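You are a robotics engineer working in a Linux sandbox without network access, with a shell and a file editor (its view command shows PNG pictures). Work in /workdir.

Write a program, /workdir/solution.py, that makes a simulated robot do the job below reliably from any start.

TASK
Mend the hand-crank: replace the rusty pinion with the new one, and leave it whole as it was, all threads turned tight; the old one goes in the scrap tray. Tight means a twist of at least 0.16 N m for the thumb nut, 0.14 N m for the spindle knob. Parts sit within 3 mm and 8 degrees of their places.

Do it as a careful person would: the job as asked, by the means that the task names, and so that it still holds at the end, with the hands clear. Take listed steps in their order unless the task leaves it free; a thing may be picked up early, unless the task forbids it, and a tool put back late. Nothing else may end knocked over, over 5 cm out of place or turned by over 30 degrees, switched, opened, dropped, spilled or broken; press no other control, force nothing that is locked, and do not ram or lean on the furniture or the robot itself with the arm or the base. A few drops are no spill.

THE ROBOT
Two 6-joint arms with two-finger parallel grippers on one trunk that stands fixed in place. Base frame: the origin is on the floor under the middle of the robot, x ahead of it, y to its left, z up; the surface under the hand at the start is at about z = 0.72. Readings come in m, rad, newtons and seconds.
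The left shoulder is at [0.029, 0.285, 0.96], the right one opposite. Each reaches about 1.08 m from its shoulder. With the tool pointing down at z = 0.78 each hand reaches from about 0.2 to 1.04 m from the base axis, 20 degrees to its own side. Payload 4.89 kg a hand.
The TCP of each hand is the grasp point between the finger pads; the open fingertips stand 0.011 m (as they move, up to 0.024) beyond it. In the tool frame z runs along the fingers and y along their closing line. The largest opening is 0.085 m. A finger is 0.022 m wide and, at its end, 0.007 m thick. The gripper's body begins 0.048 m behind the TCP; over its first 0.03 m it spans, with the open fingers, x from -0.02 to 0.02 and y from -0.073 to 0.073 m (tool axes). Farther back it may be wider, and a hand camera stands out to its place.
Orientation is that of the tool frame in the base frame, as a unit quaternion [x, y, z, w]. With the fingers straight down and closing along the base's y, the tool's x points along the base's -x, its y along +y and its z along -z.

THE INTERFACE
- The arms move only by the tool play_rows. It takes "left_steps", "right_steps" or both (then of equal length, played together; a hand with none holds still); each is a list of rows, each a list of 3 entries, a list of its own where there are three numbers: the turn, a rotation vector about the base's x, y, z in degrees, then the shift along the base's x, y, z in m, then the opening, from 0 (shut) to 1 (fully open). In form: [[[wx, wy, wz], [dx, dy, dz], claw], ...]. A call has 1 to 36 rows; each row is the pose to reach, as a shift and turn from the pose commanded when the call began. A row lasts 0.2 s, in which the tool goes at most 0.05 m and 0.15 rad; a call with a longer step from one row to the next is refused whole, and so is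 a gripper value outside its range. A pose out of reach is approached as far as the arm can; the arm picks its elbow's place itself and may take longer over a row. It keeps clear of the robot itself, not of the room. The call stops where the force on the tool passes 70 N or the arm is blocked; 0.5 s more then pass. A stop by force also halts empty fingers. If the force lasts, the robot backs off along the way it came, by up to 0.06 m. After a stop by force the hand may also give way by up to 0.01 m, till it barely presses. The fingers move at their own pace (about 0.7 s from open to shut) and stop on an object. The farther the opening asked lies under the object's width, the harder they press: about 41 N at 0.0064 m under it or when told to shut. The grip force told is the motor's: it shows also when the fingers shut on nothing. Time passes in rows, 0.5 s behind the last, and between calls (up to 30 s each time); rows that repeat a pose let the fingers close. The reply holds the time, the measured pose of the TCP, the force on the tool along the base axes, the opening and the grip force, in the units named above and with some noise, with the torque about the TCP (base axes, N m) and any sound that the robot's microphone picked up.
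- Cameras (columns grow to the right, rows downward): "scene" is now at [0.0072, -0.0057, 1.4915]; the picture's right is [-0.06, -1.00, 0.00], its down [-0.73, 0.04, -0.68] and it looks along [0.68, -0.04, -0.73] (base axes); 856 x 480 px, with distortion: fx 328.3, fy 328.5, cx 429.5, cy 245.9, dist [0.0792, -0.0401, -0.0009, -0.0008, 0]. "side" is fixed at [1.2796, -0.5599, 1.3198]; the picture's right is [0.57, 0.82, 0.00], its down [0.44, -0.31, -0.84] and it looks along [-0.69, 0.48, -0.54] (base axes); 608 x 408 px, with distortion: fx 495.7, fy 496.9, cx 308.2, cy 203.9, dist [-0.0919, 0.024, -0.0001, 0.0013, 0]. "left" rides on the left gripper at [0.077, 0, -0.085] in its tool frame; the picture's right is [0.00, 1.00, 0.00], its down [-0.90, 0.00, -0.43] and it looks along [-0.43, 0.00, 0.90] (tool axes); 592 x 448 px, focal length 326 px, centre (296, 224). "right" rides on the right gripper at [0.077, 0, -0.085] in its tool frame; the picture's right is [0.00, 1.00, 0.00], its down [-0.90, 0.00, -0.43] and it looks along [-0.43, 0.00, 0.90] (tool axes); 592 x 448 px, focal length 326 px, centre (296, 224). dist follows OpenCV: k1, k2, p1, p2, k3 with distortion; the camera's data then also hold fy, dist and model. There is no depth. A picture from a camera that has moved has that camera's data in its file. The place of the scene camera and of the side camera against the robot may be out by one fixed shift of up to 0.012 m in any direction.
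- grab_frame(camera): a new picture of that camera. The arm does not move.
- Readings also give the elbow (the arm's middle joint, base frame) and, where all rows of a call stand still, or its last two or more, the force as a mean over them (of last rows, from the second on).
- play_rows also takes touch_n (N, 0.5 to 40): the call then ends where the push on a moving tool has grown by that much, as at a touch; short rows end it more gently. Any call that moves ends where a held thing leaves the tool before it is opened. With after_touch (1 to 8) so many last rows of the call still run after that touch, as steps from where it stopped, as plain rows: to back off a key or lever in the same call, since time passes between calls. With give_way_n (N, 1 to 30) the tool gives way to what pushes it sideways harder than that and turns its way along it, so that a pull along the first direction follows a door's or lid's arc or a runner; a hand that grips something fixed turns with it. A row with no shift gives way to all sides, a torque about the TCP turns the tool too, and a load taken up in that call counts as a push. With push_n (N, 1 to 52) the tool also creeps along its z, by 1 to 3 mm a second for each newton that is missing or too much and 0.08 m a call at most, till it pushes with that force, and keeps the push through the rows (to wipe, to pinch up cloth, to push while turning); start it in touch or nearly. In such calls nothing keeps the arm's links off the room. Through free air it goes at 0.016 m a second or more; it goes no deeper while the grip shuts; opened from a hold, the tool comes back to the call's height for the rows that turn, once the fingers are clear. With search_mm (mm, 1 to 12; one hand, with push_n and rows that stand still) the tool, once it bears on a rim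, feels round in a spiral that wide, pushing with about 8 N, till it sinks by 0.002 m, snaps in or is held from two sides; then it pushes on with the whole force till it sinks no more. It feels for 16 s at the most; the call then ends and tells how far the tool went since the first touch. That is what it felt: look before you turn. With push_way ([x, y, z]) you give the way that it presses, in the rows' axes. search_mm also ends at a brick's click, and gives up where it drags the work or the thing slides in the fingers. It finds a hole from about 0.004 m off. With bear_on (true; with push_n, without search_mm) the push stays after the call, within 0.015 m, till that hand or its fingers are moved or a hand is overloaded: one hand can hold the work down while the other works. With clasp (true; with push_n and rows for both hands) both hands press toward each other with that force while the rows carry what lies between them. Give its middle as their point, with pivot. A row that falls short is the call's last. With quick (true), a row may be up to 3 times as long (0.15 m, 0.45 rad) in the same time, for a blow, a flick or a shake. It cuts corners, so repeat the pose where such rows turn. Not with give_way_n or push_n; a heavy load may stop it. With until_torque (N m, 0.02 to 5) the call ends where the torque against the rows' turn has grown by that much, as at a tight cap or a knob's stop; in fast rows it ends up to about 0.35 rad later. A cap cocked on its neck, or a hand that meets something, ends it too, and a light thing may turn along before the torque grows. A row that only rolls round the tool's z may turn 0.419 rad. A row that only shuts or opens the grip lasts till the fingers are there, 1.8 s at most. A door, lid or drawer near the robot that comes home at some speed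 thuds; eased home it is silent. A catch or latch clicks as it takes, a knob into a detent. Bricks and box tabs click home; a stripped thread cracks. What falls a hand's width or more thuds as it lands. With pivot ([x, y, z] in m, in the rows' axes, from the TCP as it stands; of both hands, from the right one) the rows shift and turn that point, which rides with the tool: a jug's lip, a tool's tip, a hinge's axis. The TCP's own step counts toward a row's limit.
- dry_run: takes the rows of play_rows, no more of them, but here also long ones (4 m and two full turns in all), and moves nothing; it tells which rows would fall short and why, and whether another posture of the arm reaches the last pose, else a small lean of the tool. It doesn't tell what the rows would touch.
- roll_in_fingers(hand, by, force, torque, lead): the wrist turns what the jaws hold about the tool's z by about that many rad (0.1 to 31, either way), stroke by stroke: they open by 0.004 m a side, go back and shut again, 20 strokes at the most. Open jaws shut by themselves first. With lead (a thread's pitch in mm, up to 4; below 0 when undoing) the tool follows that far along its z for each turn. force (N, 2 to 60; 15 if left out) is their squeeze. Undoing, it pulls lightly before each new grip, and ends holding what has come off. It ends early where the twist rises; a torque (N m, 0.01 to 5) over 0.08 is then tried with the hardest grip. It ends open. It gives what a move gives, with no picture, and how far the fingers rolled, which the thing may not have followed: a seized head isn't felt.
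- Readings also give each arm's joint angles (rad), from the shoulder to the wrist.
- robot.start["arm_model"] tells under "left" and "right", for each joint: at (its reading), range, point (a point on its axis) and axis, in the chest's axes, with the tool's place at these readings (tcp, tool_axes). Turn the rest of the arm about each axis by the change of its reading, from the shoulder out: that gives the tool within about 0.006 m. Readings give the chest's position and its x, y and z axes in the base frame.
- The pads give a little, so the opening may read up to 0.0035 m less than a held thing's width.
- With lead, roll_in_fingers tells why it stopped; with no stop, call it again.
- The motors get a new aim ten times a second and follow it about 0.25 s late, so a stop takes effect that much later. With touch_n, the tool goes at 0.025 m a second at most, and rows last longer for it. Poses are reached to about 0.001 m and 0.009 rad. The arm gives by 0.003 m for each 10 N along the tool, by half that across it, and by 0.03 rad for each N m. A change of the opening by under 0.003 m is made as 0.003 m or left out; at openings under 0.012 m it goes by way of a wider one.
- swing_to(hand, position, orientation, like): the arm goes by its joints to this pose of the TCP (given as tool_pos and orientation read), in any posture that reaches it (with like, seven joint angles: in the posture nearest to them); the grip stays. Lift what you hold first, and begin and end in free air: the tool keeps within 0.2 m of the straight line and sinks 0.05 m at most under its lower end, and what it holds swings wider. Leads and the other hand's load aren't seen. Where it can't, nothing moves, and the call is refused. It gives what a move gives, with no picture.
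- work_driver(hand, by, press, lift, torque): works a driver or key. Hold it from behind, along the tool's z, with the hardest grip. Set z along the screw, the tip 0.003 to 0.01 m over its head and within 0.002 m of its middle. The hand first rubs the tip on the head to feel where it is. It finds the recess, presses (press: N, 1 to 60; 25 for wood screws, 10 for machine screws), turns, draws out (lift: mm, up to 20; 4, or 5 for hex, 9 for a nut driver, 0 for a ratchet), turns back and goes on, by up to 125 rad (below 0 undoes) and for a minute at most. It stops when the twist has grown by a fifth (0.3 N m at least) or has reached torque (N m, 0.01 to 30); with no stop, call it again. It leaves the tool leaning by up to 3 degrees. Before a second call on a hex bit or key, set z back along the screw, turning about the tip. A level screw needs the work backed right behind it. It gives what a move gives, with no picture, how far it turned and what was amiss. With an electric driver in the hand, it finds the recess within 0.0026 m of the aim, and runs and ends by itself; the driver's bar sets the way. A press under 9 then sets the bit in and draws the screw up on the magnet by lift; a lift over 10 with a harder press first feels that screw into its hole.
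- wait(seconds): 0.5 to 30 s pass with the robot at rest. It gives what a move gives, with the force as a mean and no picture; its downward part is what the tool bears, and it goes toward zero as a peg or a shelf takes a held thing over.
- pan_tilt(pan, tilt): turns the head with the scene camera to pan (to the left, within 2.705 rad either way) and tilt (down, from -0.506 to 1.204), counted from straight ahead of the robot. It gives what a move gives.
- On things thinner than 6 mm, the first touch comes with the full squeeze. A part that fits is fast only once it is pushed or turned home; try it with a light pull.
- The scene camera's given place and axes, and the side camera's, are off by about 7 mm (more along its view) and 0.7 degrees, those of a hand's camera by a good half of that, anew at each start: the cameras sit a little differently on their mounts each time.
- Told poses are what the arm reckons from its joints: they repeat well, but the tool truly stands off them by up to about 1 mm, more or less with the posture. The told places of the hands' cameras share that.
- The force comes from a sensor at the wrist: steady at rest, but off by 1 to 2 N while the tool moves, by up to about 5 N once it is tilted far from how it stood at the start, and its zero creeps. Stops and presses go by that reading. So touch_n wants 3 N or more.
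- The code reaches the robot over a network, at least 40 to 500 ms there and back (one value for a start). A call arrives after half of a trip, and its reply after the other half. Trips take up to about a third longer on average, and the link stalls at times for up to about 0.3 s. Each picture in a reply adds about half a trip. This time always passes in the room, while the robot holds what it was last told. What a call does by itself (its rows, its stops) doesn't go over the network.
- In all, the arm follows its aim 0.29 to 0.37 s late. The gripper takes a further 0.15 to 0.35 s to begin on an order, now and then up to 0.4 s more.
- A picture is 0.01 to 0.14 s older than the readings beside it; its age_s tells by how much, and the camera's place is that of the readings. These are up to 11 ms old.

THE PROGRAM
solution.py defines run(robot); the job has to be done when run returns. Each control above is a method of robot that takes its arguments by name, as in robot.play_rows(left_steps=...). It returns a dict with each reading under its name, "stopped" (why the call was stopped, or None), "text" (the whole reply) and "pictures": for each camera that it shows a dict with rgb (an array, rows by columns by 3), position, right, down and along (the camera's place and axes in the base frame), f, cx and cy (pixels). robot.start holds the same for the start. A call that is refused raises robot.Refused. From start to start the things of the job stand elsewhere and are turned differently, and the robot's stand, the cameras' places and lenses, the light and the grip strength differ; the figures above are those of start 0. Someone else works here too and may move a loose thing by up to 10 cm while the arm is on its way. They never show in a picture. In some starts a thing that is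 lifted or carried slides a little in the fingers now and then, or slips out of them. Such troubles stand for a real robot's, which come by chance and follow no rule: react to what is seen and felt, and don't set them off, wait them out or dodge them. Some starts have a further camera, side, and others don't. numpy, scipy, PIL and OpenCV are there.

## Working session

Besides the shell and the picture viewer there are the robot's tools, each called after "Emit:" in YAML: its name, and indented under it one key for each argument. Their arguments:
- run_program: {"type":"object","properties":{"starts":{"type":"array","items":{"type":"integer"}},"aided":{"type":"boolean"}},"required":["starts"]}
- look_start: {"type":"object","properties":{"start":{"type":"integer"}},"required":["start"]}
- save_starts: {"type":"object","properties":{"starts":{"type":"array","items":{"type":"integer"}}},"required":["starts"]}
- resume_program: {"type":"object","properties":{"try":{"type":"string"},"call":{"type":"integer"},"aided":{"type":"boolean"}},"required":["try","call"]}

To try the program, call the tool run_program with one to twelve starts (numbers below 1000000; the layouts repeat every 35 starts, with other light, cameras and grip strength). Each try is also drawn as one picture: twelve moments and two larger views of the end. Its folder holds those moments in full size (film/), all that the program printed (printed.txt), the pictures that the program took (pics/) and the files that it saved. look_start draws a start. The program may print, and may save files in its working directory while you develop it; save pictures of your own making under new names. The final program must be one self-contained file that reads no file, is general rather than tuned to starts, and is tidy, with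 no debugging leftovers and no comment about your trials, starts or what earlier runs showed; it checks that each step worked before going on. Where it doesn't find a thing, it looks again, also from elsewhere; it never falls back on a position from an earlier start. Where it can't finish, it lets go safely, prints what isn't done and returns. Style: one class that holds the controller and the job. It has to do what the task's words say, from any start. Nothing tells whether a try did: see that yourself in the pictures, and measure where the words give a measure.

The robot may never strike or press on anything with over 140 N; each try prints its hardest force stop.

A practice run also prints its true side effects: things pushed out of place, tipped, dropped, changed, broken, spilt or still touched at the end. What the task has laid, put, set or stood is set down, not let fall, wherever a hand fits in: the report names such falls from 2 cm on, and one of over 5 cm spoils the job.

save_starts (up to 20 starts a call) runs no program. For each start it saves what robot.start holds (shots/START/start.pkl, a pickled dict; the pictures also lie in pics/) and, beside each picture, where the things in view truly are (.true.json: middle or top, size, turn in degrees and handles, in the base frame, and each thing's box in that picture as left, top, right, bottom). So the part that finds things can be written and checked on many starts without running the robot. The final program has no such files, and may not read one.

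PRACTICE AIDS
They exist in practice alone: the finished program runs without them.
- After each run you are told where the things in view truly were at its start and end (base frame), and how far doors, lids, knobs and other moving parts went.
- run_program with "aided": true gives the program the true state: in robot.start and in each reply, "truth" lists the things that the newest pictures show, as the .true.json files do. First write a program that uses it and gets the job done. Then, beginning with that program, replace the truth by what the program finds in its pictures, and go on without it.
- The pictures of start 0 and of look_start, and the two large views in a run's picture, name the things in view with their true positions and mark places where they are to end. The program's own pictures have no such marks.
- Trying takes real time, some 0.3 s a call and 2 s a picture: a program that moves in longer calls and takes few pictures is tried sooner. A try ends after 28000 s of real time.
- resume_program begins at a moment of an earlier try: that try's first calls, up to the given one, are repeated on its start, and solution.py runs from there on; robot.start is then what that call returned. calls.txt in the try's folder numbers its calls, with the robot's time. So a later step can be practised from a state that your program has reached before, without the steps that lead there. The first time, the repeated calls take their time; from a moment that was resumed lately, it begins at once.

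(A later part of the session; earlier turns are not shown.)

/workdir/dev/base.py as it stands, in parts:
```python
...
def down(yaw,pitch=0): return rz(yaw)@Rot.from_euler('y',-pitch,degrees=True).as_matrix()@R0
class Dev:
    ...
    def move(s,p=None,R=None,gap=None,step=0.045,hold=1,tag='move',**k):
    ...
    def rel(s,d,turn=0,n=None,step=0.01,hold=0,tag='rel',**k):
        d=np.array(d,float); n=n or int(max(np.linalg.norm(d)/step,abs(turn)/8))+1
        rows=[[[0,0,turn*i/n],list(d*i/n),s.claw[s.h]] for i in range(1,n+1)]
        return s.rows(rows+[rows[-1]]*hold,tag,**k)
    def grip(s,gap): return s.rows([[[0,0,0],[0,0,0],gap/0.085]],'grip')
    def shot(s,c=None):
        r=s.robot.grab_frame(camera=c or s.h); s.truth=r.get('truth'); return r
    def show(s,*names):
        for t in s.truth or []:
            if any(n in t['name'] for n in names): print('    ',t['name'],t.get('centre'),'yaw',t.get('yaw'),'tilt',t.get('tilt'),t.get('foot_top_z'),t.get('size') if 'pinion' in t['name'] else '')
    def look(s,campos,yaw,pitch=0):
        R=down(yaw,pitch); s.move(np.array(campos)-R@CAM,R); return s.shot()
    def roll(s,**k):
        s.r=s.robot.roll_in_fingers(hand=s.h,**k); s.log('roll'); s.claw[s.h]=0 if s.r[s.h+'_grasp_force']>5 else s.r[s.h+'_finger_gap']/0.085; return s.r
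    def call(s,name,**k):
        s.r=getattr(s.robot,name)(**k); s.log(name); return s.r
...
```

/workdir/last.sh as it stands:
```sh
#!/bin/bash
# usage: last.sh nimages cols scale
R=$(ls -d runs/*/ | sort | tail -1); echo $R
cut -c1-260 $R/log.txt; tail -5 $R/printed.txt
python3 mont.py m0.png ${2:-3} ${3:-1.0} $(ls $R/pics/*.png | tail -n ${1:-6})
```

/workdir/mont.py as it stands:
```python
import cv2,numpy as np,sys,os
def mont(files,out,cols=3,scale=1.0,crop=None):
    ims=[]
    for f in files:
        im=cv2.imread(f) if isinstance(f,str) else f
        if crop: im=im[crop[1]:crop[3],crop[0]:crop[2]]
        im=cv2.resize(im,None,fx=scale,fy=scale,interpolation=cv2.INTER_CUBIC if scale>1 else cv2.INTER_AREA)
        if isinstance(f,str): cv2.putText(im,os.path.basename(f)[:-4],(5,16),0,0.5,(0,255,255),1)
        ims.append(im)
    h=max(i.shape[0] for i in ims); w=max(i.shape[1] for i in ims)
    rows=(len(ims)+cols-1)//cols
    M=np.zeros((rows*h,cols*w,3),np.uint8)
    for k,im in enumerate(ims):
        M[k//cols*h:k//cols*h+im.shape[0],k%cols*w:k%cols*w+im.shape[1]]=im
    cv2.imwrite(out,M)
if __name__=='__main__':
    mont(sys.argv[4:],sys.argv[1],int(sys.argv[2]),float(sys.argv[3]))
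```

View /workdir/m0.png

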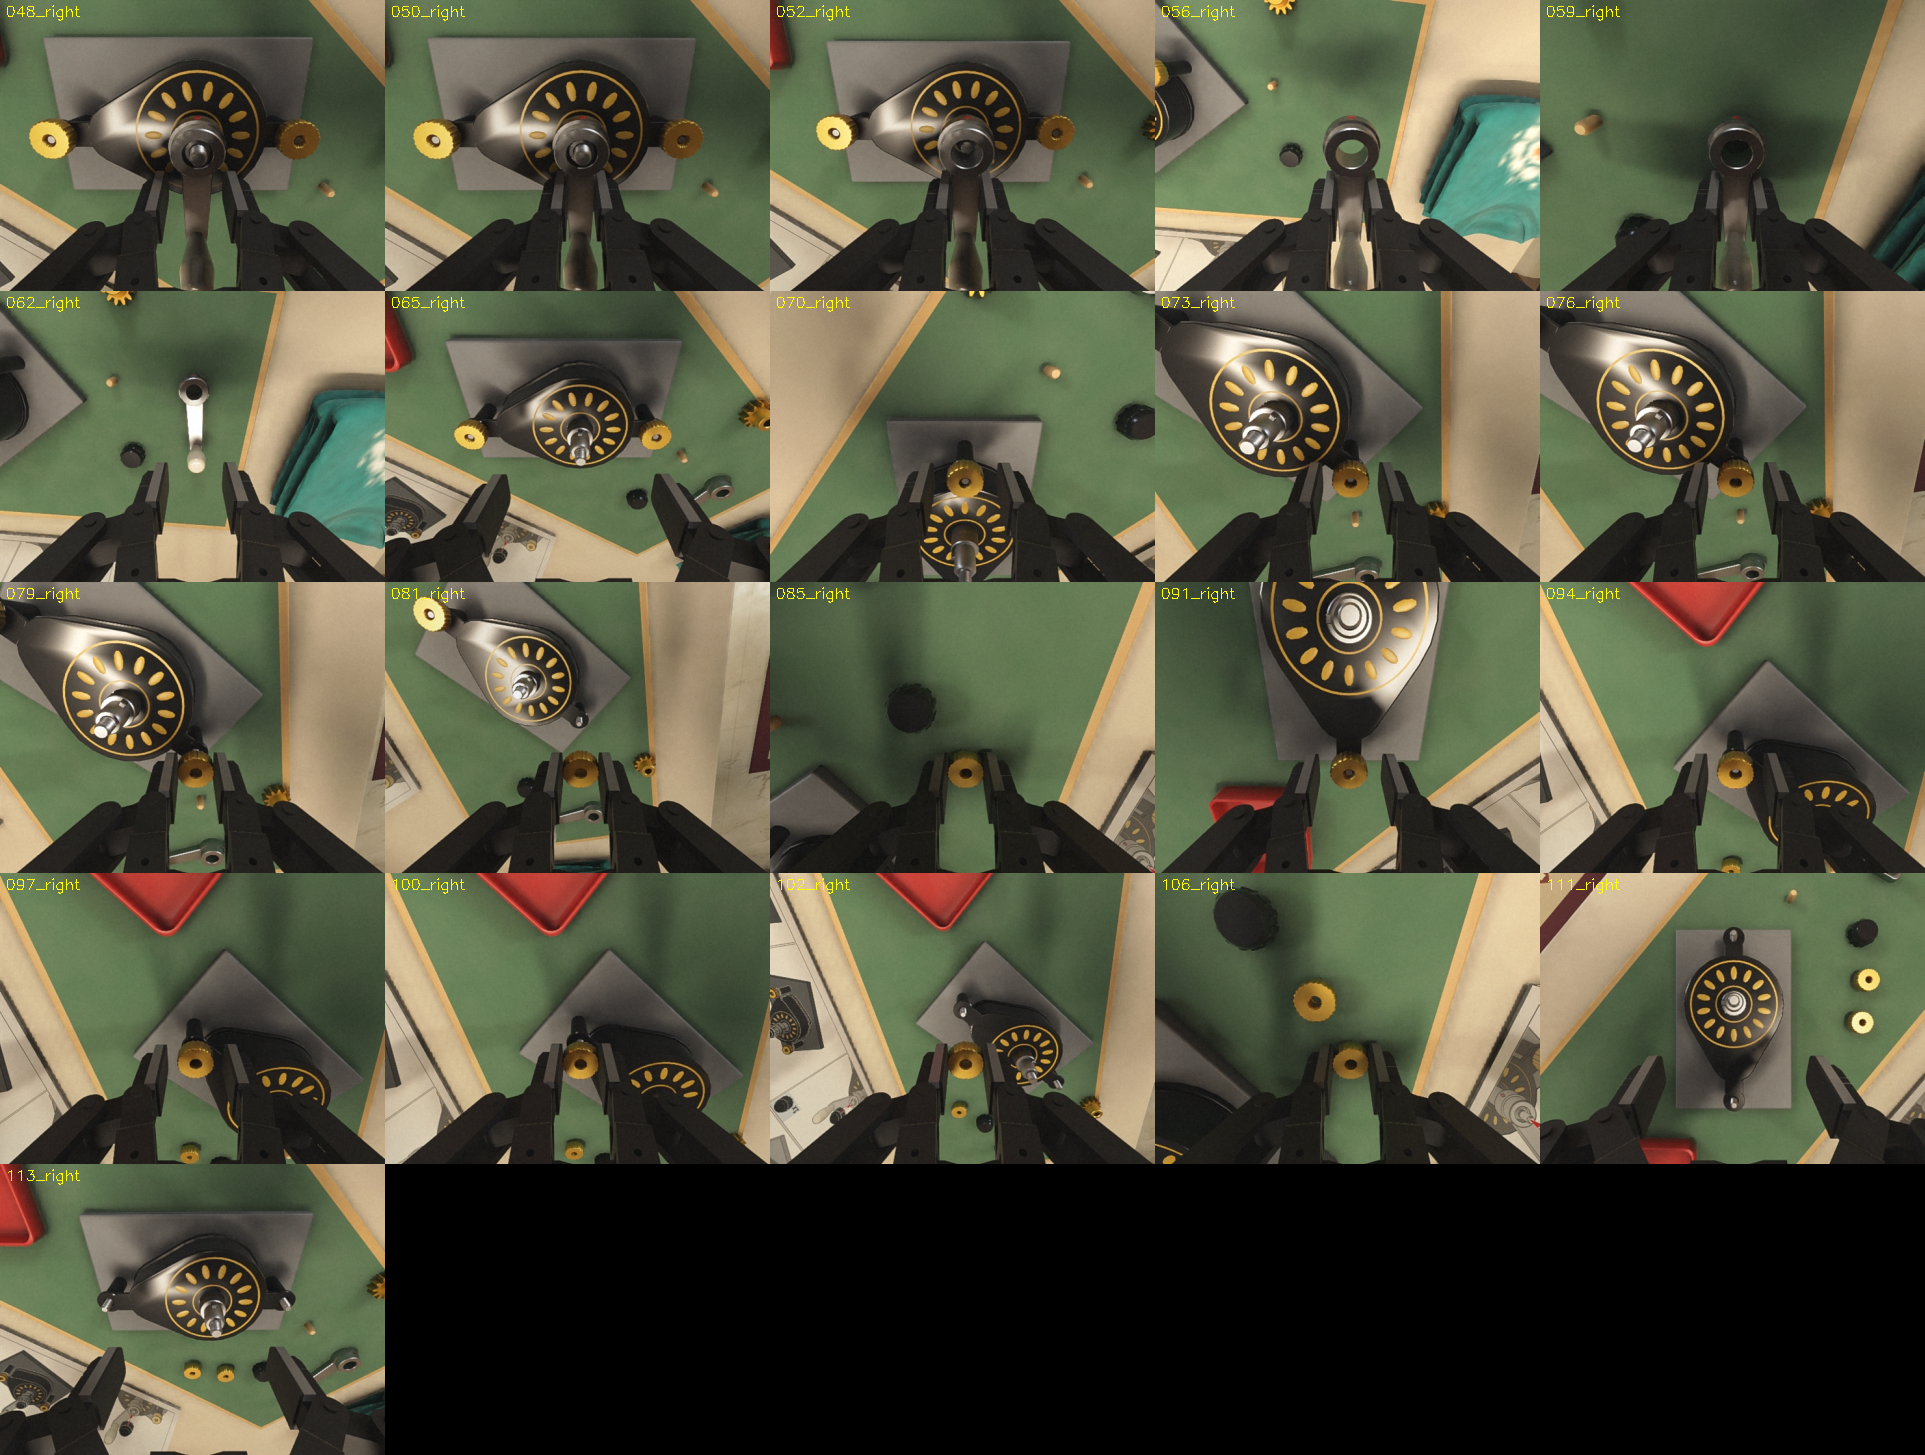

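```bash
cd /workdir; cat > dev/vis.py <<'E'
import numpy as np, cv2, json
def load(f):
    c=json.load(open(f[:-4]+'.json')); c={k:(np.array(v) if isinstance(v,list) else v) for k,v in c.items()}
    c['rgb']=cv2.imread(f)[:,:,::-1].copy(); return c
def proj(c,P):
    d=np.asarray(P)-c['position']; z=d@c['along']
    return np.stack([c['cx']+c['f']*(d@c['right'])/z,c['cy']+c['f']*(d@c['down'])/z],-1)
def ortho(c,cx,cy,z,yaw,w,h,res):
    a=np.radians(yaw); u=np.array([np.cos(a),np.sin(a),0]); v=np.array([-np.sin(a),np.cos(a),0])
    X,Y=np.meshgrid((np.arange(int(w/res))-int(w/res)/2)*res,-(np.arange(int(h/res))-int(h/res)/2)*res)
    P=np.array([cx,cy,z])+X[...,None]*u+Y[...,None]*v
    q=proj(c,P).astype(np.float32)
    return cv2.remap(c['rgb'],q[...,0],q[...,1],cv2.INTER_CUBIC)
def grid(im,res,step=0.01):
    im=im.copy(); h,w=im.shape[:2]; o=im.copy()
    for k in range(-30,31):
        x=int(round(w/2+k*step/res)); y=int(round(h/2+k*step/res)); col=(0,255,255) if k%5 else (255,0,255)
        cv2.line(o,(x,0),(x,h),col,1); cv2.line(o,(0,y),(w,y),col,1)
    return cv2.addWeighted(im,0.8,o,0.2,0)
E
python3 - <<'E'
import sys; sys.path.insert(0,'dev')
from vis import *
from mont import mont
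c=load('runs/007_start0/pics/111_right.png')
a=grid(ortho(c,0.710,-0.1015,0.772,34,0.2,0.13,0.0002),0.0002)[:,:,::-1]
b=cv2.resize(cv2.imread('runs/007_start0/pics/113_right.png')[60:280,110:490],None,fx=2.6,fy=2.6,interpolation=cv2.INTER_CUBIC)
g=lambda x:(255*(x/255.)**0.6).astype(np.uint8)
mont([g(a),g(b)],'m0.png',2)
E
```

```text
(no output)
```

View /workdir/m0.png

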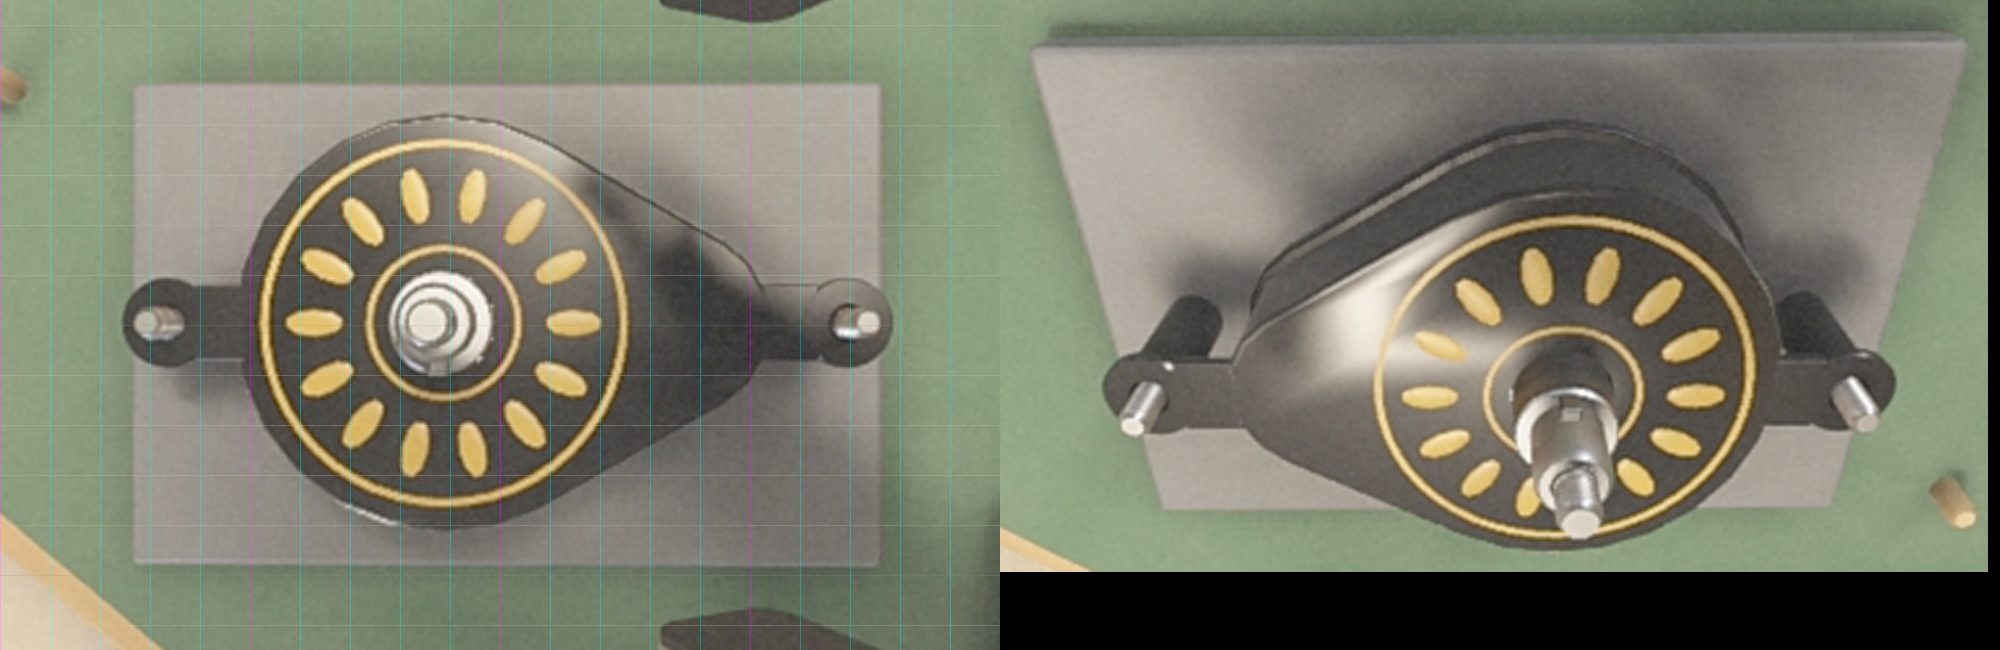

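```bash
cd /workdir; cat > dev/e5.py <<'E'
def run(robot):
    d=Dev(robot,'right')
    d.move(P(0.016,0,0.90),down(YAW),gap=0.085)
    d.move(P(0.016,0,0.80),down(YAW),step=0.02); d.move(P(0.016,0,0.79),down(YAW))
    d.rel([0,0,-0.028],step=0.004,touch_n=5); d.shot()
    d.grip(0.0); d.shot(); d.show('cover','plate')
    d.rel([0,0,0.015],step=0.002); d.shot();d.show('cover')
    d.rel([0,0,0.065],step=0.005); d.shot();d.show('cover','gear','pinion')
    d.call('wait',seconds=10); d.shot();d.show('cover')
    d.move([0.86,-0.17,0.85],down(0)); d.shot();d.show('cover')
    d.move([0.86,-0.17,0.76],down(0))
    d.rel([0,0,-0.025],step=0.002,touch_n=4); d.shot(); d.show('cover')
    d.grip(0.085); d.rel([0,0,0.14],step=0.04); d.shot(); d.show('cover')
    d.move(P(0,0,0.93),down(YAW),gap=0.085)
    d.look(P(0.02,0,0.92),YAW,-25); d.show('pinion')
    d.look(P(0.02,-0.09,0.90),YAW+90,10)
    d.look(P(0.02,-0.10,0.85),YAW+90,25)
E
cat dev/base.py dev/e5.py > solution.py; tail -1 runs/007_start0/calls.txt
```

```text
93 709.8 s grab_frame
```

Emit:
resume_program:
  try: "007_start0"
  call: 92
  aided: true

```text
start 0: the program ran to its end; ended at 759 s after 28 calls; force stops 0; side effects: none; picture: runs/008_start0/film.png
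truly, at the start (base frame, m): crank back plate middle [0.71, -0.102, 0.769], turned 34.0 degrees; large gear middle [0.699, -0.109, 0.772], turned 34.0 degrees; new pinion middle [0.551, -0.199, 0.738], turned 106.0 degrees; gear cover middle [0.71, -0.102, 0.758], turned 34.0 degrees; crank arm middle [0.682, -0.084, 0.807], turned 34.0 degrees; thumb nut middle [0.651, -0.141, 0.778], turned 34.0 degrees; thumb nut middle [0.769, -0.062, 0.778], turned 34.0 degrees; spindle knob middle [0.699, -0.109, 0.809], turned 34.0 degrees; scrap tray top [0.906, -0.069, 0.731], turned 33.0 degrees; crank leaflet middle [0.814, 0.183, 0.853], turned -7.0 degrees; green felt board middle [0.773, -0.094, 0.73], turned -6.0 degrees; scrap tray middle [0.906, -0.069, 0.738], turned 33.0 degrees; teal pile middle [0.31, -0.023, 0.77], turned -6.0 degrees
truly, at the end (base frame, m): crank back plate middle [0.71, -0.102, 0.769], turned 34.0 degrees; large gear middle [0.699, -0.109, 0.772], turned 34.0 degrees; new pinion middle [0.551, -0.199, 0.738], turned 106.0 degrees; gear cover middle [0.844, -0.17, 0.741], turned 0.0 degrees; crank arm middle [0.489, -0.084, 0.749], turned 2.0 degrees; thumb nut middle [0.599, -0.009, 0.733], turned 1.0 degrees; thumb nut middle [0.64, 0.01, 0.733], turned -1.0 degrees; spindle knob middle [0.56, -0.04, 0.734], turned -1.0 degrees; rusty pinion middle [0.739, -0.083, 0.754], turned 49.0 degrees; scrap tray top [0.906, -0.069, 0.731], turned 33.0 degrees; green felt board middle [0.773, -0.094, 0.73], turned -6.0 degrees; scrap tray middle [0.906, -0.069, 0.738], turned 33.0 degrees; crank leaflet middle [0.814, 0.183, 0.853], turned -7.0 degrees; teal pile middle [0.31, -0.023, 0.77], turned -6.0 degrees; folded baby t-shirt middle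 [0.312, -0.016, 0.75], turned -5.0 degrees; folded baby t-shirt middle [0.31, -0.02, 0.73], turned -7.0 degrees
```

```bash
cd /workdir; ./last.sh 12 4 0.8 | cut -c1-170
```

```text
runs/008_start0/
move       t713 p[ 0.7232 -0.0929  0.8999] yaw34.3 F[0.6, -0.3, -1.2] T[0.02, 0.08, 0.02] gap0.0850 g0 
move       t715 p[ 0.723  -0.0926  0.8001] yaw33.9 F[0.1, 0.1, -0.2] T[-0.03, 0.01, 0.03] gap0.0850 g0 
move       t716 p[ 0.7229 -0.0924  0.7895] yaw33.9 F[0.3, 0.5, -0.6] T[-0.1, 0.04, 0.04] gap0.0850 g0 
rel        t719 p[ 0.7233 -0.0927  0.762 ] yaw33.9 F[0.5, 0.1, -0.4] T[-0.03, 0.06, 0.03] gap0.0850 g0 
grip       t721 p[ 0.7232 -0.0928  0.7621] yaw33.9 F[0.2, -0.1, 0.3] T[-0.07, 0.13, 0.02] gap0.0780 g41 
     crank back plate [0.71, -0.102, 0.769] yaw 34.0 tilt 0 [0.727, 0.811] 
     gear cover [0.71, -0.102, 0.758] yaw 34.0 tilt 0 [0.743, 0.772] 
rel        t724 p[ 0.7235 -0.0926  0.7768] yaw33.9 F[0.4, 0.5, -2.6] T[-0.08, 0.04, 0.01] gap0.0780 g41 
     gear cover [0.71, -0.102, 0.773] yaw 34.0 tilt 0 [0.758, 0.787] 
rel        t728 p[ 0.7233 -0.0927  0.8417] yaw33.9 F[0.5, 0.4, -2.6] T[-0.05, 0.04, 0.02] gap0.0780 g40 
     large gear [0.699, -0.109, 0.772] yaw 34.0 tilt 0 [0.743, 0.801] 
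     new pinion [0.551, -0.199, 0.738] yaw 106.0 tilt 0 [0.727, 0.75] [0.027, 0.027, 0.023]
     gear cover [0.71, -0.102, 0.837] yaw 34.0 tilt 0 [0.823, 0.852] 
     rusty pinion [0.739, -0.083, 0.754] yaw 49.0 tilt 0 [0.743, 0.766] [0.026, 0.027, 0.023]
wait       t739 p[ 0.7234 -0.0927  0.8416] yaw33.9 F[0.4, 0.4, -2.4] T[-0.07, 0.03, 0.02] gap0.0780 g40 
     gear cover [0.71, -0.102, 0.837] yaw 34.0 tilt 0 [0.823, 0.852] 
move       t741 p[ 0.8598 -0.1701  0.8497] yaw0.1 F[-0.2, 0.0, -2.5] T[-0.02, -0.06, 0.02] gap0.0780 g40 
     gear cover [0.843, -0.17, 0.845] yaw 0.0 tilt 0 [0.831, 0.86] 
move       t743 p[ 0.8601 -0.1699  0.7602] yaw0.1 F[0.3, 0.4, -2.2] T[-0.07, 0.0, 0.03] gap0.0780 g41 
rel        t746 p[ 0.8604 -0.17    0.7459] yaw0.1 F[0.4, -0.1, -2.0] T[-0.01, 0.02, 0.03] gap0.0780 g40 stopped in row 10 (right hand): the force on the tool changed by a
     gear cover [0.844, -0.17, 0.742] yaw 0.0 tilt 0 [0.727, 0.756] 
grip       t747 p[ 0.8605 -0.1701  0.7462] yaw0.1 F[0.1, 0.0, -0.4] T[-0.02, 0.01, 0.03] gap0.0850 g0 
rel        t749 p[ 0.8594 -0.17    0.8863] yaw0.1 F[0.3, 0.3, -1.0] T[-0.07, 0.03, -0.01] gap0.0850 g0 
     gear cover [0.844, -0.17, 0.741] yaw 0.0 tilt 0 [0.727, 0.756] 
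move       t751 p[ 0.7102 -0.1015  0.9296] yaw33.6 F[0.9, 0.0, -0.8] T[0.0, 0.13, 0.0] gap0.0850 g0 
move       t753 p[ 0.7549 -0.0713  0.81  ] yaw34.1 F[0.1, -0.5, -1.6] T[0.02, 0.07, 0.0] gap0.0850 g0 
     new pinion [0.551, -0.199, 0.738] yaw 106.0 tilt 0 [0.727, 0.75] [0.027, 0.027, 0.023]
     rusty pinion [0.739, -0.083, 0.754] yaw 49.0 tilt 0 [0.743, 0.766] [0.026, 0.027, 0.023]
move       t757 p[ 0.7263 -0.0895  0.83  ] yaw124.2 F[0.2, -0.2, -0.2] T[0.03, 0.01, 0.02] gap0.0850 g0 
move       t758 p[ 0.7235 -0.0855  0.8061] yaw124.1 F[-0.3, -0.8, 0.2] T[0.09, -0.07, -0.03] gap0.0850 g0 
```

View /workdir/m0.png

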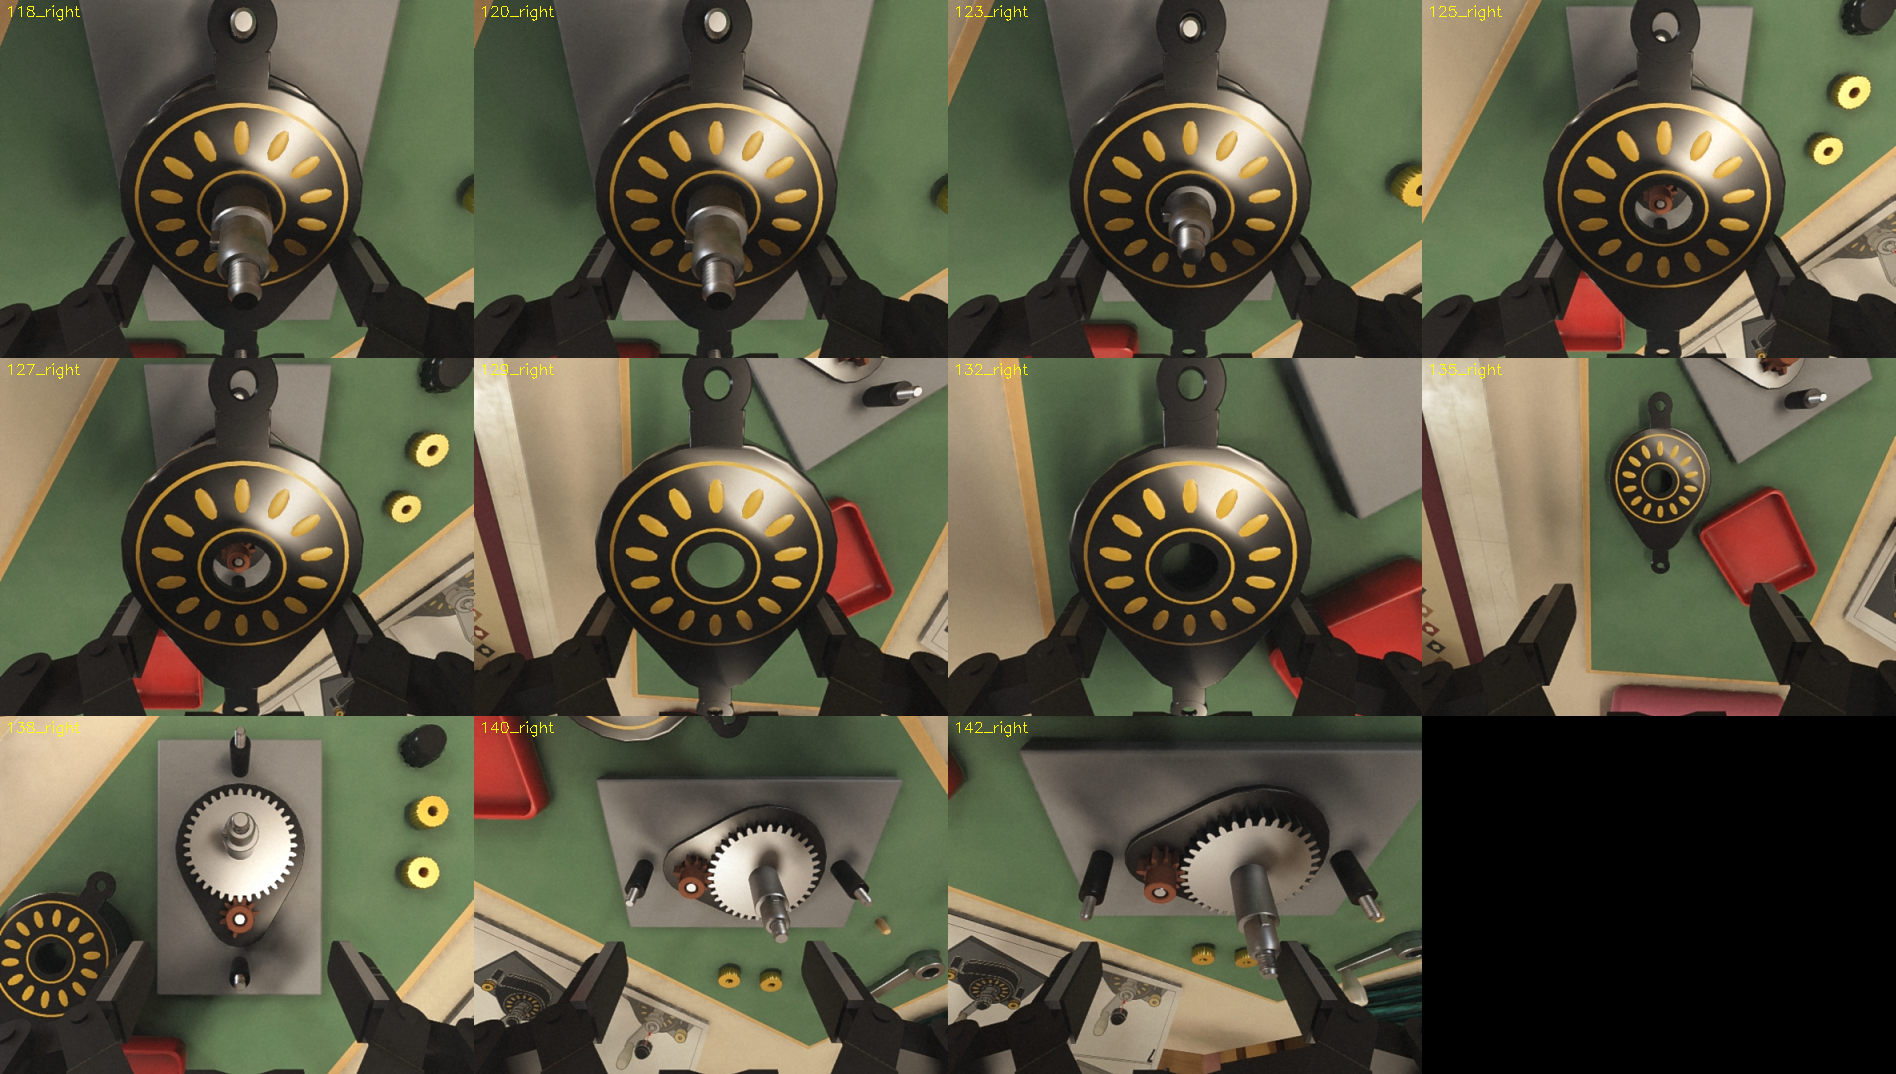

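```bash
cd /workdir; cat > dev/e6.py <<'E'
def run(robot):
    d=Dev(robot,'right')
    d.rel([0,0,0.08],step=0.04)
    d.move(P(0.035,0,0.88),down(YAW),gap=0.035)
    d.move(P(0.035,0,0.80),down(YAW),step=0.02); d.move(P(0.035,0,0.78),down(YAW)); d.shot()
    d.grip(0.0); d.shot(); d.show('rusty')
    d.rel([0,0,0.03],step=0.002); d.shot();d.show('rusty','large')
    d.rel([0,0,0.06],step=0.02); d.shot()
    d.move([0.90,-0.07,0.85],down(20,15))
    d.move([0.90,-0.07,0.77],down(20,15))
    d.rel([0,0,-0.025],step=0.002,touch_n=4); d.shot(); d.show('rusty')
    d.grip(0.035); d.rel([0,0,0.12],step=0.04); d.shot(); d.show('rusty')
    d.move(P(0,0,0.93),down(YAW),gap=0.085)
    d.look(P(0.02,-0.09,0.88),YAW+90,10)
    d.move(P(0,0,0.90),down(YAW),gap=0.035)
    d.move([0.551,-0.199,0.88],down(YAW-3))
    d.move([0.551,-0.199,0.78],down(YAW-3)); d.move([0.551,-0.199,0.764],down(YAW-3)); d.shot()
    d.grip(0.0); d.rel([0,0,0.12],step=0.03); d.shot(); d.show('new')
    d.move(P(0.035,0,0.88),down(YAW))
    d.move(P(0.035,0,0.815),down(YAW),step=0.02); d.move(P(0.035,0,0.808),down(YAW)); d.shot(); d.show('new')
    d.rel([0,0,-0.032],step=0.002,touch_n=5); d.shot(); d.show('new','large')
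    d.grip(0.035); d.rel([0,0,0.10],step=0.04); d.shot(); d.show('new','large')
    d.move([0.86,-0.17,0.87],down(0),gap=0.085)
    d.move([0.86,-0.17,0.78],down(0)); d.move([0.86,-0.17,0.775],down(0))
    d.rel([0,0,-0.029],step=0.004,touch_n=5)
    d.grip(0); d.rel([0,0,0.11],step=0.02); d.shot(); d.show('cover')
    d.move(P(0.016,0,0.85),down(YAW)); d.move(P(0.016,0,0.835),down(YAW))
    d.rel([0,0,-0.05],step=0.004,touch_n=5); d.shot(); d.show('cover')
    d.rel([0,0,-0.03],step=0.002,touch_n=5); d.shot(); d.show('cover')
    d.grip(0.085); d.rel([0,0,0.11],step=0.03); d.shot(); d.show('cover')
    d.move([0.599,-0.009,0.87],down(0),gap=0.04)
    d.move([0.599,-0.009,0.77],down(0)); d.move([0.599,-0.009,0.753],down(0))
    d.grip(0); d.rel([0,0,0.11],step=0.03)
    d.move(P(-0.071,0,0.86),down(YAW)); d.move(P(-0.071,0,0.82),down(YAW)); d.move(P(-0.071,0,0.813),down(YAW)); d.shot(); d.show('nut')
    d.rel([0,0,-0.015],step=0.001,touch_n=4); d.shot(); d.show('nut')
    for i in range(4):
        d.roll(by=25,lead=1.0,force=20,torque=0.22)
        d.shot(); d.show('nut','plate')
        if d.r['stopped']: break
E
cat dev/base.py dev/e6.py > solution.py; tail -1 runs/008_start0/calls.txt
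```

```text
120 758.7 s grab_frame
```

Emit:
resume_program:
  try: "008_start0"
  call: 119
  aided: true

```text
start 0: the program ran to its end; ended at 873 s after 67 calls; force stops 0; side effects: none; picture: runs/009_start0/film.png
truly, at the start (base frame, m): crank back plate middle [0.71, -0.102, 0.769], turned 34.0 degrees; large gear middle [0.699, -0.109, 0.772], turned 34.0 degrees; new pinion middle [0.551, -0.199, 0.738], turned 106.0 degrees; gear cover middle [0.71, -0.102, 0.758], turned 34.0 degrees; crank arm middle [0.682, -0.084, 0.807], turned 34.0 degrees; thumb nut middle [0.651, -0.141, 0.778], turned 34.0 degrees; thumb nut middle [0.769, -0.062, 0.778], turned 34.0 degrees; spindle knob middle [0.699, -0.109, 0.809], turned 34.0 degrees; scrap tray top [0.906, -0.069, 0.731], turned 33.0 degrees; crank leaflet middle [0.814, 0.183, 0.853], turned -7.0 degrees; green felt board middle [0.773, -0.094, 0.73], turned -6.0 degrees; scrap tray middle [0.906, -0.069, 0.738], turned 33.0 degrees; teal pile middle [0.31, -0.023, 0.77], turned -6.0 degrees
truly, at the end (base frame, m): crank back plate middle [0.718, -0.098, 0.769], turned 34.0 degrees; large gear middle [0.707, -0.105, 0.772], turned 33.0 degrees; new pinion middle [0.558, -0.197, 0.738], turned 100.0 degrees; gear cover middle [0.718, -0.098, 0.758], turned 34.0 degrees; crank arm middle [0.489, -0.084, 0.749], turned 2.0 degrees; thumb nut middle [0.621, -0.156, 0.738], turned -56.0 degrees; thumb nut middle [0.64, 0.01, 0.733], turned -1.0 degrees; spindle knob middle [0.56, -0.04, 0.734], turned -1.0 degrees; rusty pinion middle [0.906, -0.068, 0.742], turned 43.0 degrees; scrap tray top [0.906, -0.069, 0.731], turned 33.0 degrees; green felt board middle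 [0.773, -0.094, 0.73], turned -6.0 degrees; scrap tray middle [0.906, -0.069, 0.738], turned 33.0 degrees; crank leaflet middle [0.814, 0.183, 0.853], turned -7.0 degrees; teal pile middle [0.31, -0.023, 0.77], turned -6.0 degrees; folded baby t-shirt middle [0.312, -0.016, 0.75], turned -5.0 degrees; folded baby t-shirt middle [0.31, -0.02, 0.73], turned -7.0 degrees
```

```bash
cd /workdir; ./last.sh 20 5 0.65 | grep -v '^move' | cut -c1-200
```

```text
runs/009_start0/
rel        t760 p[ 0.7232 -0.0861  0.8856] yaw124.2 F[0.3, -0.8, -0.9] T[0.14, 0.07, 0.01] gap0.0850 g0 
grip       t768 p[ 0.7387 -0.0821  0.7794] yaw33.9 F[1.0, -0.5, -0.2] T[-0.14, -0.02, 0.02] gap0.0164 g40 
     rusty pinion [0.739, -0.082, 0.754] yaw 57.0 tilt 0 [0.743, 0.766] [0.026, 0.027, 0.023]
rel        t773 p[ 0.7385 -0.0822  0.8097] yaw33.9 F[0.1, 0.0, -1.3] T[-0.03, 0.02, 0.02] gap0.0164 g41 
     large gear [0.699, -0.109, 0.772] yaw 33.0 tilt 0 [0.743, 0.801] 
     rusty pinion [0.738, -0.082, 0.785] yaw 57.0 tilt 0 [0.773, 0.796] [0.026, 0.027, 0.023]
rel        t774 p[ 0.7387 -0.0822  0.8704] yaw33.9 F[0.2, 0.0, -1.6] T[-0.02, 0.02, 0.01] gap0.0164 g40 
rel        t779 p[ 0.9001 -0.0696  0.7714] yaw19.6 F[0.5, 0.5, 0.5] T[-0.05, 0.05, 0.02] gap0.0164 g41 stopped in row 3 (right hand): the force on the tool changed by as much as was asked; the command
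     rusty pinion [0.905, -0.068, 0.745] yaw 43.0 tilt 11 [0.73, 0.759] [0.026, 0.027, 0.023]
grip       t781 p[ 0.9002 -0.0697  0.7714] yaw19.6 F[0.6, 0.4, 0.1] T[-0.07, 0.08, 0.02] gap0.0355 g0 
rel        t783 p[ 0.9001 -0.0701  0.891 ] yaw19.6 F[0.2, 0.3, -0.4] T[-0.06, 0.02, 0.01] gap0.0355 g0 
     rusty pinion [0.906, -0.068, 0.742] yaw 43.0 tilt 0 [0.731, 0.754] [0.026, 0.027, 0.023]
grip       t799 p[ 0.5511 -0.1992  0.7645] yaw31.1 F[0.1, -0.1, -0.4] T[-0.03, 0.05, 0.04] gap0.0164 g41 
rel        t801 p[ 0.5502 -0.1991  0.8841] yaw31.1 F[0.7, 0.0, -0.9] T[-0.02, 0.1, 0.02] gap0.0000 g33 heard: thud / stopped in row 5 (right hand): the held thing left the tool; the commanded pose is 
     new pinion [0.558, -0.197, 0.738] yaw 100.0 tilt 0 [0.727, 0.75] [0.027, 0.027, 0.023]
     new pinion [0.558, -0.197, 0.738] yaw 100.0 tilt 0 [0.727, 0.75] [0.027, 0.027, 0.023]
rel        t810 p[ 0.7391 -0.0821  0.7885] yaw33.9 F[0.6, 0.0, 0.3] T[-0.03, 0.05, 0.04] gap0.0000 g33 stopped in row 13 (right hand): the force on the tool changed by as much as was asked; the comman
     large gear [0.707, -0.105, 0.772] yaw 33.0 tilt 0 [0.743, 0.801] 
     new pinion [0.558, -0.197, 0.738] yaw 100.0 tilt 0 [0.727, 0.75] [0.027, 0.027, 0.023]
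grip       t812 p[ 0.739  -0.0819  0.7884] yaw34.4 F[0.5, 0.0, -0.4] T[-0.01, 0.04, 0.03] gap0.0347 g0 
rel        t814 p[ 0.7391 -0.082   0.8886] yaw34.4 F[-0.1, 0.2, -1.3] T[-0.06, -0.02, 0.02] gap0.0347 g0 
     large gear [0.707, -0.105, 0.772] yaw 33.0 tilt 0 [0.743, 0.801] 
     new pinion [0.558, -0.197, 0.738] yaw 100.0 tilt 0 [0.727, 0.75] [0.027, 0.027, 0.023]
rel        t821 p[ 0.8608 -0.1699  0.7464] yaw0.2 F[0.0, 0.2, -0.4] T[-0.05, 0.0, 0.04] gap0.0850 g0 
grip       t823 p[ 0.8608 -0.1699  0.7466] yaw0.2 F[-0.2, 0.5, -0.8] T[-0.05, -0.06, 0.04] gap0.0780 g41 
rel        t825 p[ 0.8603 -0.1702  0.8559] yaw0.2 F[0.6, -0.1, -2.5] T[-0.01, 0.05, 0.03] gap0.0780 g40 
     gear cover [0.843, -0.17, 0.851] yaw 0.0 tilt 0 [0.837, 0.865] 
rel        t831 p[ 0.7242 -0.0924  0.8044] yaw34.0 F[0.2, -0.2, -2.3] T[0.01, -0.02, 0.04] gap0.0776 g40 stopped in row 10 (right hand): the force on the tool changed by as much as was asked; the comm
     gear cover [0.71, -0.102, 0.8] yaw 34.0 tilt 1 [0.784, 0.815] 
rel        t833 p[ 0.7246 -0.092   0.8039] yaw34.1 F[1.7, 0.8, -1.4] T[-0.09, 0.02, 0.04] gap0.0776 g40 stopped in row 4 (right hand): the force on the tool changed by as much as was asked; the comman
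     gear cover [0.71, -0.101, 0.799] yaw 34.0 tilt 1 [0.783, 0.814] 
grip       t835 p[ 0.7235 -0.092   0.8037] yaw34.0 F[0.5, 0.5, -0.7] T[-0.11, 0.06, 0.04] gap0.0850 g0 
rel        t836 p[ 0.7242 -0.0924  0.9131] yaw34.0 F[0.0, -0.1, -1.8] T[-0.02, 0.0, 0.02] gap0.0850 g0 
     gear cover [0.718, -0.098, 0.773] yaw 38.0 tilt 9 [0.751, 0.795] 
grip       t843 p[ 0.5982 -0.0088  0.7527] yaw-0.1 F[0.8, 0.2, -0.2] T[-0.04, 0.09, 0.05] gap0.0242 g41 
rel        t844 p[ 0.5984 -0.0092  0.8631] yaw-0.1 F[0.9, 0.2, -1.9] T[-0.04, 0.12, 0.02] gap0.0242 g41 
     thumb nut [0.652, -0.14, 0.793] yaw 35.0 tilt 0 [0.787, 0.799] 
     thumb nut [0.64, 0.01, 0.733] yaw -1.0 tilt 0 [0.727, 0.739] 
rel        t851 p[ 0.651  -0.1413  0.8114] yaw33.9 F[0.0, 0.1, 0.8] T[-0.04, 0.04, 0.04] gap0.0242 g41 stopped in row 5 (right hand): the force on the tool changed by as much as was asked; the command
     thumb nut [0.652, -0.14, 0.792] yaw 35.0 tilt 0 [0.785, 0.798] 
     thumb nut [0.64, 0.01, 0.733] yaw -1.0 tilt 0 [0.727, 0.739] 
roll       t873 p[ 0.6509 -0.141   0.8077] yaw43.9 F[0.4, 0.0, -0.5] T[-0.01, 0.04, 0.02] gap0.0000 g33 fingers rolled: 2.967 / strokes: 2 / stopped: the grip shut on nothing
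     crank back plate [0.718, -0.098, 0.769] yaw 34.0 tilt 0 [0.727, 0.811] 
     thumb nut [0.621, -0.156, 0.738] yaw -56.0 tilt 90 [0.722, 0.754] 
     thumb nut [0.64, 0.01, 0.733] yaw -1.0 tilt 0 [0.727, 0.739] 
```

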